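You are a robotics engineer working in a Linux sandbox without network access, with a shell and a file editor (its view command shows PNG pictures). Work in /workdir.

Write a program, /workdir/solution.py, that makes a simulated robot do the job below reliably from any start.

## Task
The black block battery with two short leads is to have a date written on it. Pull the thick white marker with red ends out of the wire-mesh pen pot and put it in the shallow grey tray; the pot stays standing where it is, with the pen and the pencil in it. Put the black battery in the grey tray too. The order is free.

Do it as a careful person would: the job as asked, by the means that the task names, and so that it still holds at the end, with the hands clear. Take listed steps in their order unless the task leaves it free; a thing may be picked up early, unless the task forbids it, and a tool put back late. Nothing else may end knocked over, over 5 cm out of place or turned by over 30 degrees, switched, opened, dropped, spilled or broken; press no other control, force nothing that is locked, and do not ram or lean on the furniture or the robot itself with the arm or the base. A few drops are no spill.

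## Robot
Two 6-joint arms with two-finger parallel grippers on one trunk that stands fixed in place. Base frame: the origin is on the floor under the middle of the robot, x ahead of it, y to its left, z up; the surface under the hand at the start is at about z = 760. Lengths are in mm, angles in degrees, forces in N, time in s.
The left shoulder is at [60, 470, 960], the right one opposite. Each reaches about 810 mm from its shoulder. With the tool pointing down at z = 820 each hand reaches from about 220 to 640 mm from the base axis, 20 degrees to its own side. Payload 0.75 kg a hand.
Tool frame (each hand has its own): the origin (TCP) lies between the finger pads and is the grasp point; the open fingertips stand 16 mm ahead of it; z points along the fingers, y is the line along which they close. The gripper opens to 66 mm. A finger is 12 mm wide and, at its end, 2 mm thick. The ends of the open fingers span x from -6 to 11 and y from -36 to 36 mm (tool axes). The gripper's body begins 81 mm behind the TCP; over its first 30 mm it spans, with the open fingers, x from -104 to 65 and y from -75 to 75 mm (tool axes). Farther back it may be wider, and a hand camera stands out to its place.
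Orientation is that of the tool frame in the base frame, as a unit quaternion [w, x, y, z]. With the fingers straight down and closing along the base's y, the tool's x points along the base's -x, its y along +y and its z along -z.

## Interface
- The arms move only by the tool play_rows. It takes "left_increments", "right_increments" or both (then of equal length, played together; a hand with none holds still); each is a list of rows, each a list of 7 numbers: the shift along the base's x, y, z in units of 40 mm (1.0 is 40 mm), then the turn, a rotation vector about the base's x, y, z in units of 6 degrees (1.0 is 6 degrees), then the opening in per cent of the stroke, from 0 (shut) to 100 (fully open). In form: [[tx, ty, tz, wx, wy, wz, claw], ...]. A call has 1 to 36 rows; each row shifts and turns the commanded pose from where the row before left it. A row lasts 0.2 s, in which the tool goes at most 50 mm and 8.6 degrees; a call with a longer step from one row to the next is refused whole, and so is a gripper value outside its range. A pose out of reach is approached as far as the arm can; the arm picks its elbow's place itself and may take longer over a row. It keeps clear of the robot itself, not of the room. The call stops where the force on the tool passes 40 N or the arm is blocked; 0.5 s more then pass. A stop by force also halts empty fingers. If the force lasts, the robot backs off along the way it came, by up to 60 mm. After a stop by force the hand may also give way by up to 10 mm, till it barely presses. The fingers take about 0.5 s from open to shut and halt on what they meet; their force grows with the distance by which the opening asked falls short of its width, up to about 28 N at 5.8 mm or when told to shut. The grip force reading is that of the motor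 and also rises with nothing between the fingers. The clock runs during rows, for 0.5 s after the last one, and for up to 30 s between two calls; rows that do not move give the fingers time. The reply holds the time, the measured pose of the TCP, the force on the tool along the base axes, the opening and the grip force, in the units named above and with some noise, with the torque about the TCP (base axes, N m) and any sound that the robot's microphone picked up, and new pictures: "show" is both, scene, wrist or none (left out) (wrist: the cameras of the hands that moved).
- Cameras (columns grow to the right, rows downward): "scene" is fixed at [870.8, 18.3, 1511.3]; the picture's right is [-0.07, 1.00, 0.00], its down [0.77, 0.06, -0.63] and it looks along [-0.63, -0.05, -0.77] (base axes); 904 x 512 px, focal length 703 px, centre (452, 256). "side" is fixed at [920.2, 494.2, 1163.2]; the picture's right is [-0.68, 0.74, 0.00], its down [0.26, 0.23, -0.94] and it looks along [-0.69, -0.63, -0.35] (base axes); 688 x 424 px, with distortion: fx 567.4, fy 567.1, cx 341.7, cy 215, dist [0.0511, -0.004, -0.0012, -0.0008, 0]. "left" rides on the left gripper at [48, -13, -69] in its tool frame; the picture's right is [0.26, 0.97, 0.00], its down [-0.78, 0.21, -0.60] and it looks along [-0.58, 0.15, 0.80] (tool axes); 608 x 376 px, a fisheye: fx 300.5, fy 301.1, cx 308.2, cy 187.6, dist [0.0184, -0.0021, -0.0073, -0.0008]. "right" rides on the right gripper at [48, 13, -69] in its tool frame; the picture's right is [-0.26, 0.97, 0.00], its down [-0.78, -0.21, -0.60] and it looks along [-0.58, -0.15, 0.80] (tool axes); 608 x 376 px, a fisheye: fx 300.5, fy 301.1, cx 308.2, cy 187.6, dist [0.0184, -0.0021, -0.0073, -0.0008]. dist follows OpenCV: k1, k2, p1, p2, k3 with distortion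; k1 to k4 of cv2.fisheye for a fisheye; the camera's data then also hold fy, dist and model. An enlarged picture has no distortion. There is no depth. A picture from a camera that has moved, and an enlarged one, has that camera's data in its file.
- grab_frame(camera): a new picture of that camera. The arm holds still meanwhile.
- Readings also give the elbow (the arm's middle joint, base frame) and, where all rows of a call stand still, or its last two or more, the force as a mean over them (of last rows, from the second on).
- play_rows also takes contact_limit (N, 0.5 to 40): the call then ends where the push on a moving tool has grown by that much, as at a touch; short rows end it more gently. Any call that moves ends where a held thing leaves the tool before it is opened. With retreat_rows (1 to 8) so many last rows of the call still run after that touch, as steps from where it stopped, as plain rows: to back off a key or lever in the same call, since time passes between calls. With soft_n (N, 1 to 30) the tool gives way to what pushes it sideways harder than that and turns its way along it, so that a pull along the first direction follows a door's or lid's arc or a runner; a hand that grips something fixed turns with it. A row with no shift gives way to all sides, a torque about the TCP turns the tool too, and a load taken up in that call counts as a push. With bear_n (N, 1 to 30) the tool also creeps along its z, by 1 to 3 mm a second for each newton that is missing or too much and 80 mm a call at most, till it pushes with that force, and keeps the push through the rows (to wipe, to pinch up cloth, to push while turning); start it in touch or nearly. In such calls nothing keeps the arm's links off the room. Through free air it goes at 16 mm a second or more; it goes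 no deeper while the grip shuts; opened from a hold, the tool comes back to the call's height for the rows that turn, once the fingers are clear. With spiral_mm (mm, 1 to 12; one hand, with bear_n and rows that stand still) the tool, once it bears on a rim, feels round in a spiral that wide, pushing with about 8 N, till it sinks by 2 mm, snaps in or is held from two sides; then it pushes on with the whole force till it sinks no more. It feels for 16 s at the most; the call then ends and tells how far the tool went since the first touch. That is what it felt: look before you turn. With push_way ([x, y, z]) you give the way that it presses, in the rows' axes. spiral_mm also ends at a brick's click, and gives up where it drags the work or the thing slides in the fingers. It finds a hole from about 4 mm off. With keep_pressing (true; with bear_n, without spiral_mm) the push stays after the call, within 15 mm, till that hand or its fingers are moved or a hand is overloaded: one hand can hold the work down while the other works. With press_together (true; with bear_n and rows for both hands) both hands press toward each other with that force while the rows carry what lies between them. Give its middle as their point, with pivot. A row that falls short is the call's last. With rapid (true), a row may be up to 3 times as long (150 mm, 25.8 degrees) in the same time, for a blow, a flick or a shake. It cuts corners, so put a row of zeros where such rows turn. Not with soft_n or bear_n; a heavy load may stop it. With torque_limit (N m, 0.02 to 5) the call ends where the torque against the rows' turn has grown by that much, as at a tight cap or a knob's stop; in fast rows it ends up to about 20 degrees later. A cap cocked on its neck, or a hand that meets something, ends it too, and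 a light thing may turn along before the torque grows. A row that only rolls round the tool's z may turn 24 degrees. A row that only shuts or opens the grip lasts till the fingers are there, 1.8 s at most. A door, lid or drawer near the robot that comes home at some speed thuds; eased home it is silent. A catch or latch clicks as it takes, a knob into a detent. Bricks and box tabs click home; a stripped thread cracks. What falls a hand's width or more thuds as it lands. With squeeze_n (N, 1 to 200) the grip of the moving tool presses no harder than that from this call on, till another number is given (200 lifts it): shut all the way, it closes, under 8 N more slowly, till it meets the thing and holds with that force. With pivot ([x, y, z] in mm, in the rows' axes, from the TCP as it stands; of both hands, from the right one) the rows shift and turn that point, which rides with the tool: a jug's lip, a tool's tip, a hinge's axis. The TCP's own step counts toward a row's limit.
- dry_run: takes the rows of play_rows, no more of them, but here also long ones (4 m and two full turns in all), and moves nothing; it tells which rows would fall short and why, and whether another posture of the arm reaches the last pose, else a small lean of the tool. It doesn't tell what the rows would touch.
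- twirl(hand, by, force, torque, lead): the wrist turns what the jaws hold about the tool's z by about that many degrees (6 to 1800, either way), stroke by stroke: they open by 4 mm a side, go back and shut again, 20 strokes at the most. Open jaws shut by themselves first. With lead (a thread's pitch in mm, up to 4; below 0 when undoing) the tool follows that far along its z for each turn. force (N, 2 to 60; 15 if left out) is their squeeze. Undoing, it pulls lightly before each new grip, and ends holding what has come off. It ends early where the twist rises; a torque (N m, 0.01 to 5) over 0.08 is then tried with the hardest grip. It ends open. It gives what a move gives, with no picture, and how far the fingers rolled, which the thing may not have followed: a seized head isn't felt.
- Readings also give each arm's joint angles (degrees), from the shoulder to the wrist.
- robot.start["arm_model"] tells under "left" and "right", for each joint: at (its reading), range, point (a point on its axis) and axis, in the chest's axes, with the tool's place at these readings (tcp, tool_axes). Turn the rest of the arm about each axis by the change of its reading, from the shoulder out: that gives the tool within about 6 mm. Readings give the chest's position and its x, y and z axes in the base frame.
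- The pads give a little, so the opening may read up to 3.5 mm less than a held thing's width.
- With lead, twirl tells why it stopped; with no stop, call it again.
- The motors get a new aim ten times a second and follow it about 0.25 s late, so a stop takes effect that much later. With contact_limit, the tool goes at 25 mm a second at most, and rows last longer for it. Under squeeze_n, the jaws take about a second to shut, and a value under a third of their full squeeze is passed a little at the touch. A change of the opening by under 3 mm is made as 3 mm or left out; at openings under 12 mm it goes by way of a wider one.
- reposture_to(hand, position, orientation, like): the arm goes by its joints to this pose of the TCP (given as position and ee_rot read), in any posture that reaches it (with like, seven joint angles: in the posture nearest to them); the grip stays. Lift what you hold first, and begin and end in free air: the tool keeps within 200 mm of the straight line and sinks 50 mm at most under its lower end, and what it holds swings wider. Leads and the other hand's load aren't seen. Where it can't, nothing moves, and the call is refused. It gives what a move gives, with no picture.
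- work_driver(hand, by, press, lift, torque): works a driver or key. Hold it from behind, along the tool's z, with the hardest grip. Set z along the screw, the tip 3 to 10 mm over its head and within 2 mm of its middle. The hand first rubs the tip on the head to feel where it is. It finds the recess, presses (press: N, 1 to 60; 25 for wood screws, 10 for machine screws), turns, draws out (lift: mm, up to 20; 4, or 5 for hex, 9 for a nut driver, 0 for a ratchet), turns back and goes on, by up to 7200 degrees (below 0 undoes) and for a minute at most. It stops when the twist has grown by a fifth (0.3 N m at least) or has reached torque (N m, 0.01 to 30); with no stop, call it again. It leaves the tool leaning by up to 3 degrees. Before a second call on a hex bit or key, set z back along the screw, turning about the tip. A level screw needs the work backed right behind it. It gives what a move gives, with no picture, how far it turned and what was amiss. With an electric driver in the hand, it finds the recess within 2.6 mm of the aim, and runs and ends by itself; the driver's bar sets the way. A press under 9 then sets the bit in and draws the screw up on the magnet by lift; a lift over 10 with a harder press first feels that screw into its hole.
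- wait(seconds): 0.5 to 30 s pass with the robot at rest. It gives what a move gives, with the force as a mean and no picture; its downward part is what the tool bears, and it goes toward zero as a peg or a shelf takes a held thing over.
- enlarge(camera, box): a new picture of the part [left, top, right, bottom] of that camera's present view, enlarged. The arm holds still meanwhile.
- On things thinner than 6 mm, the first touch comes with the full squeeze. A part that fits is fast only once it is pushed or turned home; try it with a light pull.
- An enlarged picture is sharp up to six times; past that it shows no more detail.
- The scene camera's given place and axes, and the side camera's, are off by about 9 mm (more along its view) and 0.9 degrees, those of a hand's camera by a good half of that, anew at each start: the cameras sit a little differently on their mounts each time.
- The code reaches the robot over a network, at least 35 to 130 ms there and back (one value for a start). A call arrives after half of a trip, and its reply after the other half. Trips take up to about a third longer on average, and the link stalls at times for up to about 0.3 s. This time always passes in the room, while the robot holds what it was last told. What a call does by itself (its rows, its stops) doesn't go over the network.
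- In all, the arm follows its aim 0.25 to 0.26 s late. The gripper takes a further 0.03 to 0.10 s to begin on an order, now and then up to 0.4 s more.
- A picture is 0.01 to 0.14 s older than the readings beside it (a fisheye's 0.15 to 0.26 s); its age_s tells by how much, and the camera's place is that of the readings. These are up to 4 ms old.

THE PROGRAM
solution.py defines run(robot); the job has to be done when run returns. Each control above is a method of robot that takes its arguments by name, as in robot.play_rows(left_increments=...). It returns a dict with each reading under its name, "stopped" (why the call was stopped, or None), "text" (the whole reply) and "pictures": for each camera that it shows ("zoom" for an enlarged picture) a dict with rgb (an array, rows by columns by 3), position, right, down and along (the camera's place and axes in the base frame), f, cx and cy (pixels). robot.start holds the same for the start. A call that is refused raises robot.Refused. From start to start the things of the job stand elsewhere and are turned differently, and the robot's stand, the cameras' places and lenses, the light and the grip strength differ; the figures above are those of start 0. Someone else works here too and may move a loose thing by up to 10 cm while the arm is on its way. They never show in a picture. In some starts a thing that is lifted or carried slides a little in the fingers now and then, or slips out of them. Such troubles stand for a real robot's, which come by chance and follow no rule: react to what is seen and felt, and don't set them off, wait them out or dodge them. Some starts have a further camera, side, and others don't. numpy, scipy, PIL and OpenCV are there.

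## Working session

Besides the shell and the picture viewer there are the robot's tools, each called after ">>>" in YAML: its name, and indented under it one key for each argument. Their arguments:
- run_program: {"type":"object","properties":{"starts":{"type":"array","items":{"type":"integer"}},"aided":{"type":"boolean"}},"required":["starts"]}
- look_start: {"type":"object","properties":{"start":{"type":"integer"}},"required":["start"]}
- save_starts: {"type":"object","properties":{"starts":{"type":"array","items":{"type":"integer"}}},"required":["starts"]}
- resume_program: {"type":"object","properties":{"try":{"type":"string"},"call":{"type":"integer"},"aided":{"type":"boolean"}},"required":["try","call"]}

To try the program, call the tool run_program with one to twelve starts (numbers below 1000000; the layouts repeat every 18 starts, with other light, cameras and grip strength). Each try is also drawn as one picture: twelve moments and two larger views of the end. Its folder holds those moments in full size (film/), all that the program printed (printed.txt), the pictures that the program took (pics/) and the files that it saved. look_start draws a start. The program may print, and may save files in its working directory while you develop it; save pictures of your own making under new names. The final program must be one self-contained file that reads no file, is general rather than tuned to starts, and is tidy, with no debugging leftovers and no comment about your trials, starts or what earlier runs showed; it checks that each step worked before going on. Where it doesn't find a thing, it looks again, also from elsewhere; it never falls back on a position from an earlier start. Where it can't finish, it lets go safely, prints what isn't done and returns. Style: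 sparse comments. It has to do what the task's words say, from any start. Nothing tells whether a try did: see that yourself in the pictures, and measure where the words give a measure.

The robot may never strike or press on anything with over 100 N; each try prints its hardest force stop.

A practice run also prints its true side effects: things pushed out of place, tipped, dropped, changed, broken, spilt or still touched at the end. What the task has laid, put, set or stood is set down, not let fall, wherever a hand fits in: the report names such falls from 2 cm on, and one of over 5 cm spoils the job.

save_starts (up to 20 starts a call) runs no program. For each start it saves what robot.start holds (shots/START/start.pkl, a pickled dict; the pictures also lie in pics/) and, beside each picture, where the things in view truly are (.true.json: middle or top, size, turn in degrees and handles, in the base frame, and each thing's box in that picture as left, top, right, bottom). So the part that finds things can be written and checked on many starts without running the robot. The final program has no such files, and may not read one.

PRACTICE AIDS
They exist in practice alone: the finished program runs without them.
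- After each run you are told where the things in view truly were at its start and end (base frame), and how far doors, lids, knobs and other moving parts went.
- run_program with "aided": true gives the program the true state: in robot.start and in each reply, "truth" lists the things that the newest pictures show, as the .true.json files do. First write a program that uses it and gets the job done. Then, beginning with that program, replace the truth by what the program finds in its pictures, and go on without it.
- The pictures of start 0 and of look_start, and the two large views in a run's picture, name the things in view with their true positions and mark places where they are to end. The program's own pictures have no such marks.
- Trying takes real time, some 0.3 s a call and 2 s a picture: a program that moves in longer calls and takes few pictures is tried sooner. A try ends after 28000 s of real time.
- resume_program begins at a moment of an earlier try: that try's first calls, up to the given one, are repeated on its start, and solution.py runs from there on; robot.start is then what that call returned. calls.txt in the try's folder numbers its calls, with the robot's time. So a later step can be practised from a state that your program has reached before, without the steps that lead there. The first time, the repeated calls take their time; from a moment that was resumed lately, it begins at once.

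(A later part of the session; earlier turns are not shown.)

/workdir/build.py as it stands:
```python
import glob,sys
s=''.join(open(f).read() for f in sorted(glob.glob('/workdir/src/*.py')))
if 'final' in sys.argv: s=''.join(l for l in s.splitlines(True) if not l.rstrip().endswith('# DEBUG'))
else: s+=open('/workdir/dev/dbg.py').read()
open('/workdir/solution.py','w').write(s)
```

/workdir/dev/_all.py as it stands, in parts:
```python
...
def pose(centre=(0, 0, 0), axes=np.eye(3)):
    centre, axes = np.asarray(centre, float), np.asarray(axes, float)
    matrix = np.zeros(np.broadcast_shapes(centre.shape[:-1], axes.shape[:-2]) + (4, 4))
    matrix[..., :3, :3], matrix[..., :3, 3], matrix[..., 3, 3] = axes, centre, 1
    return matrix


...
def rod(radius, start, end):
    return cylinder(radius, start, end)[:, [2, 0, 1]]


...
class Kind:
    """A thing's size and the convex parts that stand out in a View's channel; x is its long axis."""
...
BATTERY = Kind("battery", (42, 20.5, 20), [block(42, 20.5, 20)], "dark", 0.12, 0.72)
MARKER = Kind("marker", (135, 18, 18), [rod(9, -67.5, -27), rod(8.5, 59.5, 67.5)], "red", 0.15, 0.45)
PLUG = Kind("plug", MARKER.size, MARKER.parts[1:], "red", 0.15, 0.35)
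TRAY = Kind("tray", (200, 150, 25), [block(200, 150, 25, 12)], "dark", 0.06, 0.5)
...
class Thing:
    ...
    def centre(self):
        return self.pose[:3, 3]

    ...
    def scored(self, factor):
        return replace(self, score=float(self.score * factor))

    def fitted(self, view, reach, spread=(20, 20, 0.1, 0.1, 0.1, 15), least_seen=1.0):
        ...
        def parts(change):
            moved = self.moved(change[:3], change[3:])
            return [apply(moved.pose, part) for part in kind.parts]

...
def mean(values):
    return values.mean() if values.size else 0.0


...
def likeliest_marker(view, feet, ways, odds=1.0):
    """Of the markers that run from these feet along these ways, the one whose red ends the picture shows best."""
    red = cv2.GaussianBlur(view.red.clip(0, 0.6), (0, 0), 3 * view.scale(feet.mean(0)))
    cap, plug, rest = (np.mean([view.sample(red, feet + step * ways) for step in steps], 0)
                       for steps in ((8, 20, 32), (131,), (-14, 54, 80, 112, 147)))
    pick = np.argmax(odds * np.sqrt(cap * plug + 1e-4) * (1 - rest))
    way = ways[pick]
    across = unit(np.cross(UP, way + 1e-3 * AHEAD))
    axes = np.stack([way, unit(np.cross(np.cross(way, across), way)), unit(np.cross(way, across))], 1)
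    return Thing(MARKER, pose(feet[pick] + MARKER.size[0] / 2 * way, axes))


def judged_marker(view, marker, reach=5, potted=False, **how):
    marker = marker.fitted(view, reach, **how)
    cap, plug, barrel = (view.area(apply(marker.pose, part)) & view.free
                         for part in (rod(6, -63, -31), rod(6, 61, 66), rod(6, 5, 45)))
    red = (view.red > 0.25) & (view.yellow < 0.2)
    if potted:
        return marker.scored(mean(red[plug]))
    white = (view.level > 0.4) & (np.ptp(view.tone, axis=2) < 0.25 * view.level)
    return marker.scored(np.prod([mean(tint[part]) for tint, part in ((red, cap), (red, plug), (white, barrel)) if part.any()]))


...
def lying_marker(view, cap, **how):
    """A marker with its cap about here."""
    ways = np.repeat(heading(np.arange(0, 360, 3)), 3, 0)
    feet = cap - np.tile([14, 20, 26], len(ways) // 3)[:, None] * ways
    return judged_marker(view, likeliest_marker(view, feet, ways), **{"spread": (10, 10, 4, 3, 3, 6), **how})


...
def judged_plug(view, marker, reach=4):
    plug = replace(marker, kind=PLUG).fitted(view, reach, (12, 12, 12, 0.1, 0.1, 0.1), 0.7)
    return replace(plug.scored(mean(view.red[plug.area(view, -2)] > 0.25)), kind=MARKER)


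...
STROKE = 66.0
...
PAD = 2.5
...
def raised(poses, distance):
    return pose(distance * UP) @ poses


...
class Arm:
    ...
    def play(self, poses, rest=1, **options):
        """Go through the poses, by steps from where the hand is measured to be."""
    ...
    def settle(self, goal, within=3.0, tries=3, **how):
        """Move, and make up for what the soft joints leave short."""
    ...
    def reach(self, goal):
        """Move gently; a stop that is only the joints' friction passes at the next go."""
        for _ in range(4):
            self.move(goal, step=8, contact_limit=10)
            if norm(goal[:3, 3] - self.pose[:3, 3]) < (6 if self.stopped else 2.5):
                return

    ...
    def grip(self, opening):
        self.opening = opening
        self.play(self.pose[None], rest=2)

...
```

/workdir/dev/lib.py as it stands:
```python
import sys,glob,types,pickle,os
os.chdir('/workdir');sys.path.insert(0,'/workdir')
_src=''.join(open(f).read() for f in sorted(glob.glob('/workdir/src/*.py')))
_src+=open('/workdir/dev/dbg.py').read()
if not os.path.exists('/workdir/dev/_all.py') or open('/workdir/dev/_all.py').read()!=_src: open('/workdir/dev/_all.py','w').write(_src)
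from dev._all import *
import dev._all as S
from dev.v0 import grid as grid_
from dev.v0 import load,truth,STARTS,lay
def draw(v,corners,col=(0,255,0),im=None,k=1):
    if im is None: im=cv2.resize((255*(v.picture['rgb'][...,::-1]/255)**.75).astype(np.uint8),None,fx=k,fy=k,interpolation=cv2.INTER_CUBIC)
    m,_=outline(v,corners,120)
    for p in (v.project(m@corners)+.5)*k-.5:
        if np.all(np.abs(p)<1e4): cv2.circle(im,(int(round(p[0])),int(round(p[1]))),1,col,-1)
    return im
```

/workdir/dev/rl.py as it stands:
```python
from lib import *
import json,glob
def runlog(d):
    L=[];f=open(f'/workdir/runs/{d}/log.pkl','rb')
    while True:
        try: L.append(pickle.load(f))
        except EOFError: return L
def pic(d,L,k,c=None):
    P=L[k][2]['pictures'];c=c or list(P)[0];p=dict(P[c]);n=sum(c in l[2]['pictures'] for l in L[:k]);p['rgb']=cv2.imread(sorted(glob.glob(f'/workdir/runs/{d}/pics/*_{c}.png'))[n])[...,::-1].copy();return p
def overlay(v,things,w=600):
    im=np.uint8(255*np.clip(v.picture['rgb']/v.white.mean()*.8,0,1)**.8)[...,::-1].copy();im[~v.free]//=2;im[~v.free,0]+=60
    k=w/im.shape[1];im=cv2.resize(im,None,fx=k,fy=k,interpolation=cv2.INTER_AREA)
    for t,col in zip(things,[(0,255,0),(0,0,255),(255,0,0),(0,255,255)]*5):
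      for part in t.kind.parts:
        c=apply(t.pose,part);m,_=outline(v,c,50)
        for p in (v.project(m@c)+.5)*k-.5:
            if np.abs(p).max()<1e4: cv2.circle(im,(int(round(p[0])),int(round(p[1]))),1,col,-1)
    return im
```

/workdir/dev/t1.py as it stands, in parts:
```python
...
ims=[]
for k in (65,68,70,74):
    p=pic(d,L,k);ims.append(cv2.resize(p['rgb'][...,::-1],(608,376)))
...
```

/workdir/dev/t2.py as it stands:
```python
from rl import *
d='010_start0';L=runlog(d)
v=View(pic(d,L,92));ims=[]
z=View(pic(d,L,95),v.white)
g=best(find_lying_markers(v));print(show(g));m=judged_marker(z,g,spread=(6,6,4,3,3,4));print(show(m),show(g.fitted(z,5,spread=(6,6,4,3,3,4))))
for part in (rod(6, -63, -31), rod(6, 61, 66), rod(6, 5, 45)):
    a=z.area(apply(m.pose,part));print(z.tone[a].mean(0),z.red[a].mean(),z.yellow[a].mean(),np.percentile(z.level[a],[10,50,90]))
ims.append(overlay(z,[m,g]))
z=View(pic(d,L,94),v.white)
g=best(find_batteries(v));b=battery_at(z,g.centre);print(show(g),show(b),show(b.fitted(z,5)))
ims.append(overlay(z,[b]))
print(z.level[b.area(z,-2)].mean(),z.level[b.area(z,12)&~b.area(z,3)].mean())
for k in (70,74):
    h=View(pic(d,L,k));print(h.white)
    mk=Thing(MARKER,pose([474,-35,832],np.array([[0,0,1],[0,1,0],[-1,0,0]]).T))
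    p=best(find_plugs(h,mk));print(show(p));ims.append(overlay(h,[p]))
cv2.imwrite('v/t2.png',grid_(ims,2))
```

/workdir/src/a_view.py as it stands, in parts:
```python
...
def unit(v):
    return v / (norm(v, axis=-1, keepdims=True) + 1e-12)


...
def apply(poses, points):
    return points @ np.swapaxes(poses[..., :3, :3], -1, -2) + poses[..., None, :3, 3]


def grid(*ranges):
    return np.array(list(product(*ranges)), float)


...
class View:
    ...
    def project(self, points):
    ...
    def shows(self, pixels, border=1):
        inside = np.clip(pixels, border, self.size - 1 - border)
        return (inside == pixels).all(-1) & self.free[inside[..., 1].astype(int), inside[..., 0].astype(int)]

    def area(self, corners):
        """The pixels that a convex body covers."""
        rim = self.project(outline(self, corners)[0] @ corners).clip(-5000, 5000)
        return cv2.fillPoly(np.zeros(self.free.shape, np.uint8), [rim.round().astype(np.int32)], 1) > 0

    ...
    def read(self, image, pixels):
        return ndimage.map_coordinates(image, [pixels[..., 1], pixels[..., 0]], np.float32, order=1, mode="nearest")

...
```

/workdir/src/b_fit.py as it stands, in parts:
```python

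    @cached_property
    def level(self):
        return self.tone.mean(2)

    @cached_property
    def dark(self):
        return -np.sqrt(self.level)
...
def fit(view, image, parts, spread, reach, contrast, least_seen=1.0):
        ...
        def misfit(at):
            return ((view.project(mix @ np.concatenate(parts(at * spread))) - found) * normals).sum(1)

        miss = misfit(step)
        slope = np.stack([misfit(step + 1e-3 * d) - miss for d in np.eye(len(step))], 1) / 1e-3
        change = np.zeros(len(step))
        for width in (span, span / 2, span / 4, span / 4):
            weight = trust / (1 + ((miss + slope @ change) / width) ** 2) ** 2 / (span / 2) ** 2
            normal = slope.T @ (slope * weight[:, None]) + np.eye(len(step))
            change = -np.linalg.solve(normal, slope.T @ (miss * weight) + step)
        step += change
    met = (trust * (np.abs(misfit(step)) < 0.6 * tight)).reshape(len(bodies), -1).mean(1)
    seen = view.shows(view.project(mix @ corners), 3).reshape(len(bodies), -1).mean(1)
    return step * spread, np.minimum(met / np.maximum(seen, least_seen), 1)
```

```bash
cd /workdir && head -29 src/b_fit.py | head -28 >> src/a_view.py && tail -n +29 src/b_fit.py > /tmp/b && cp /tmp/b src/b_fit.py && tail -3 src/a_view.py && head -5 src/b_fit.py && cat > dev/ed.py <<'E'
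def sub(f,a,b):
    f='/workdir/src/'+{'a':'a_view','b':'b_fit','c':'c_find','d':'d_arm','e':'e_plan','f':'f_job'}[f]+'.py'
    s=open(f).read(); assert s.count(a)==1,(f,a,s.count(a)); open(f,'w').write(s.replace(a,b))
E
cd dev && python - <<'E'
from ed import sub
sub('a','''    @cached_property
    def yellow(self):''','''    @cached_property
    def red_light(self):
        return self.red * (self.tone[..., 0] + 0.05)

    @cached_property
    def yellow(self):''')
sub('b','np.abs(misfit(step)) < 0.6 * tight','np.abs(misfit(step)) < max(1.2, 0.7 * scale)')
sub('c','''MARKER = Kind("marker", (135, 18, 18), [rod(9, -67.5, -27), rod(8.5, 59.5, 67.5)], "red", 0.15, 0.45)
PLUG = Kind("plug", MARKER.size, MARKER.parts[1:], "red", 0.15, 0.35)''','''CAP = np.concatenate([rod(7, -67.5, -63), rod(9, -63, -20.5)])
MARKER = Kind("marker", (135, 17, 17), [CAP, rod(8.35, 60, 67.5)], "red_light", 0.08, 0.45)
PLUG = replace(MARKER, parts=MARKER.parts[1:])''')
sub('c','''def judged_marker(view, marker, reach=5, potted=False, **how):
    marker = marker.fitted(view, reach, **how)
    cap, plug, barrel = (view.area(apply(marker.pose, part)) & view.free
                         for part in (rod(6, -63, -31), rod(6, 61, 66), rod(6, 5, 45)))
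    red = (view.red > 0.25) & (view.yellow < 0.2)
    if potted:
        return marker.scored(mean(red[plug]))
    white = (view.level > 0.4) & (np.ptp(view.tone, axis=2) < 0.25 * view.level)
    return marker.scored(np.prod([mean(tint[part]) for tint, part in ((red, cap), (red, plug), (white, barrel)) if part.any()]))
''','''def tinted(view, tint, marker, start, end, unseen=1.0):
    """The share of a stretch of the marker's near side that has a tint."""
    side = unit(np.cross(marker.axis, view.eye - marker.centre))
    flank = grid(np.linspace(start, end, 6), (-4, 0, 4), [7.5]) @ [marker.axis, side, np.cross(side, marker.axis)]
    pixels = view.project(marker.centre + flank)
    pixels = pixels[view.shows(pixels)].round().astype(int)
    return tint[pixels[:, 1], pixels[:, 0]].mean() if len(pixels) else unseen


def judged_marker(view, marker, reach=5, potted=False, **how):
    marker = marker.fitted(view, reach, **how)
    red = (view.red > 0.25) & (view.yellow < 0.2)
    if potted:
        return marker.scored(tinted(view, red, marker, 62, 66, 0))
    white = (view.level > 0.4) & (np.ptp(view.tone, axis=2) < 0.25 * view.level)
    return marker.scored(np.prod([tinted(view, tint, marker, *stretch)
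                                  for tint, stretch in ((red, (-60, -26)), (white, (-10, 52)), (red, (62, 66)))]))
''')
sub('c','''replace(plug.scored(mean(view.red[plug.area(view, -2)] > 0.25)), kind=MARKER)''','''replace(plug.scored(tinted(view, view.red > 0.25, plug, 62, 66, 0)), kind=MARKER)''')
sub('c','((8, 20, 32), (131,), (-14, 54, 80, 112, 147))','((10, 23, 36), (131,), (-14, 60, 85, 112, 147))')
sub('c','np.tile([14, 20, 26]','np.tile([16, 23, 30]')
E
python - <<'E'
s=open('t2.py').read().replace("for part in (rod(6, -63, -31), rod(6, 61, 66), rod(6, 5, 45)):","for part in ():").replace("for k in (70,74):","for k in (65,68,70,74):").replace("ims.append(overlay(h,[p]))","print(p.centre.round(1));ims.append(overlay(h,[p]))")
exec(s)
E
```

```text
    def blue(self):
        r, g, b = np.moveaxis(self.tone, 2, 0)
        return (b - np.maximum(r, g)) / (b + 0.1)


def outline(view, corners, count=64):
    """Weights that turn a convex body's corners into points along its outline, in order."""
    rays = unit(corners - view.eye)
marker(433,198,769 yaw-163 el-0 s0.77)
marker(432,199,768 yaw-162 el1 s0.82) marker(432,199,768 yaw-162 el1 s0.82)
battery(462,152,770 yaw91 el-0 s0.85) battery(462,153,770 yaw91 el-0 s0.88) battery(462,153,770 yaw91 el-0 s0.87)
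0.15295678 0.5311991
[232.09143 203.30319 193.21472]
marker(477,-33,833 yaw82 el90 s1.00)
[477.  -32.8 833.5]
[228.3954  200.0664  190.18747]
marker(476,-34,833 yaw56 el90 s1.00)
[476.1 -34.  833.1]
[207.11316 180.32681 171.45125]
marker(475,-33,833 yaw19 el90 s0.65)
[475.5 -33.2 832.6]
[205.64714 179.12416 170.33458]
marker(476,-34,833 yaw7 el90 s0.64)
[475.6 -33.6 832.8]
```

View /workdir/v/t2.png

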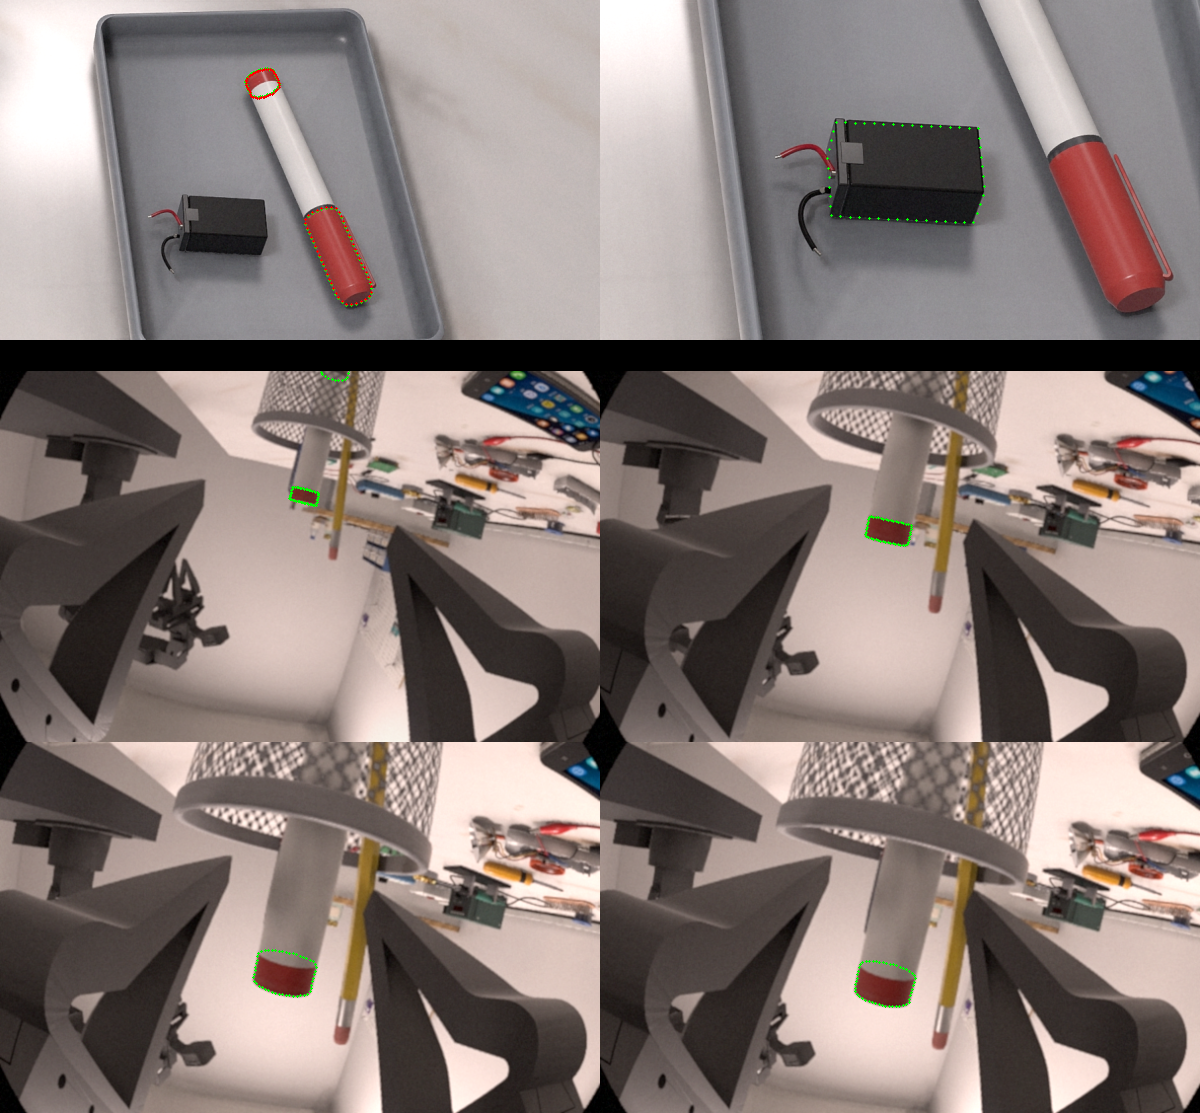

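```bash
cd /workdir/dev && python - <<'E'
from ed import sub
sub('d','''            if norm(goal[:3, 3] - self.pose[:3, 3]) < (6 if self.stopped else 2.5):
                return
''','''            if norm(goal[:3, 3] - self.pose[:3, 3]) < 6:
                return
''')
sub('d','''        self.held = None
        self.grip(min(opening, STROKE))
''','''        self.held, self.opening = None, min(opening, STROKE)
        self.play(raised(self.pose, 8)[None], rest=2)
''')
sub('f','''            if (np.abs(miss) < (4, 3, 3.5)).all() or attempt == 3:
                break
            arm.reach(goal)
''','''            if (np.abs(miss) < (5, 4.5, 4.5)).all() or attempt == 3:
                break
            if norm(miss) > 12:
                arm.reach(goal)
            else:
                arm.settle(goal, 3)
''')
sub('f','if not -5 < arm.width - kind.size[1] < 2.5:','if not -6 < arm.width - kind.size[1] < 3:')
sub('e','@ pose([-PAD, 0, -5])','@ pose([-PAD, 0, -6])')
E
cd .. && python build.py && OMP_NUM_THREADS=1 python dev/e1.py bat mark lying pot tray
```

```text
tray scene good [0.   0.41 0.56 0.79 0.95 0.98 1.  ] bad [0.   0.28 0.42 0.44] err [13.84 23.71 35.63] yaw [0.47 1.15 3.58] t [0.24 0.31]
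    [(76, 0.0, 0.0, 0), (153, 0.3, 0.39, -2)]
tray side good [0.37 0.51 0.64 0.86 0.95 0.98 1.  ] bad [0.   0.27 0.35 0.45] err [11.78 25.19 37.92] yaw [ 0.48  1.2  89.87] t [0.25 0.3 ]
    [(8, 0.37, 0.0, 11), (82, 0.45, 0.0, -90)]
pot scene good [0.48 0.54 0.69 0.82 0.94 0.95 0.97] bad [0.14 0.33 0.44 0.48] err [11.9  21.92 35.33] yaw [0. 0. 0.] t [0.16 0.19]
    []
pot side good [0.35 0.47 0.57 0.77 0.92 0.97 0.98] bad [0.13 0.41 0.45 0.46] err [10.38 21.81 40.01] yaw [0. 0. 0.] t [0.19 0.21]
    [(29, 0.51, 0.46, 0), (76, 0.35, 0.24, 0), (97, 0.52, 0.41, 0)]
bat scene good [0.12 0.27 0.65 0.87 0.93 0.97 0.97] bad [0.25 0.41 0.6  0.65] err [12.75 24.61 41.74] yaw [ 0.73  2.26 32.17] t [0.83 1.72]
    [(8, 0.65, 0.3, 13), (69, 0.12, 0.23, 31), (87, 0.13, 0.32, -27), (89, 0.28, 0.15, 32), (96, 0.26, 0.36, 12), (153, 0.61, 0.51, 3), (777777, 0.35, 0.23, 2)]
bat side good [0.   0.   0.64 0.88 0.93 0.96 0.99] bad [0.37 0.59 0.79 0.9 ] err [12.27 27.14 51.71] yaw [ 1.26 13.63 45.18] t [0.64 1.26]
    [(9, 0.83, 0.38, 11), (14, 0.64, 0.29, 15), (20, 0.8, 0.56, -22), (32, 0.64, 0.58, 39), (34, 0.49, 0.27, 33), (40, 0.64, 0.59, 11), (41, 0.77, 0.7, 1), (47, 0.81, 0.19, -10), (56, 0.83, 0.81, 18), (57, 0.67, 0.65, 20), (63, 0.63, 0.52, 17), (70, 0.44, 0.23, 45), (73, 0.9, 0.84, 0), (76, 0.52, 0.75, 35), (78, 0.78, 0.73, 13), (81, 0.0, 0.9, 0), (84, 0.85, 0.5, -23), (91, 0.0, 0.59, 0), (106, 0.0, 0.21, 0), (117, 0.89, 0.54, 9), (153, 0.75, 0.35, 25), (189, 0.78, 0.57, 32), (900003, 0.0, 0.39, 0)]
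mark scene good [0.   0.55 0.6  0.76 0.83 0.85 0.86] bad [0. 0. 0. 0.] err [11.78 22.1  33.3 ] yaw [ 0.02  0.04 21.45] t [0.18 0.21]
    [(6, 0.42, 0.0, 21), (36, 0.0, 0.0, 0)]
mark side good [0.   0.   0.63 0.8  0.88 0.89 0.9 ] bad [0. 0. 0. 0.] err [12.18 27.23 56.53] yaw [0.01 0.02 4.4 ] t [0.2  0.23]
    [(17, 0.34, 0.0, 0), (33, 0.0, 0.0, 0), (41, 0.0, 0.0, 0), (76, 0.0, 0.0, 0), (92, 0.0, 0.0, 0), (500001, 0.0, 0.0, 0)]
lying scene good [0. 0. 0. 0. 0. 0. 0.] bad [0.04 0.35 0.44 0.52] err [nan nan nan] yaw [0. 0. 0.] t [0.16 0.4 ]
    [(96, 0.0, 0.52, 0)]
lying side good [0.   0.   0.   0.   0.   0.   0.02] bad [0.   0.11 0.24 0.42] err [27.03 30.82 31.77] yaw [0. 0. 0.] t [0.14 0.26]
    []
numpy/lib/_nanfunctions_impl.py:1406: RuntimeWarning: All-NaN slice encountered
  return _nanquantile_unchecked(
```

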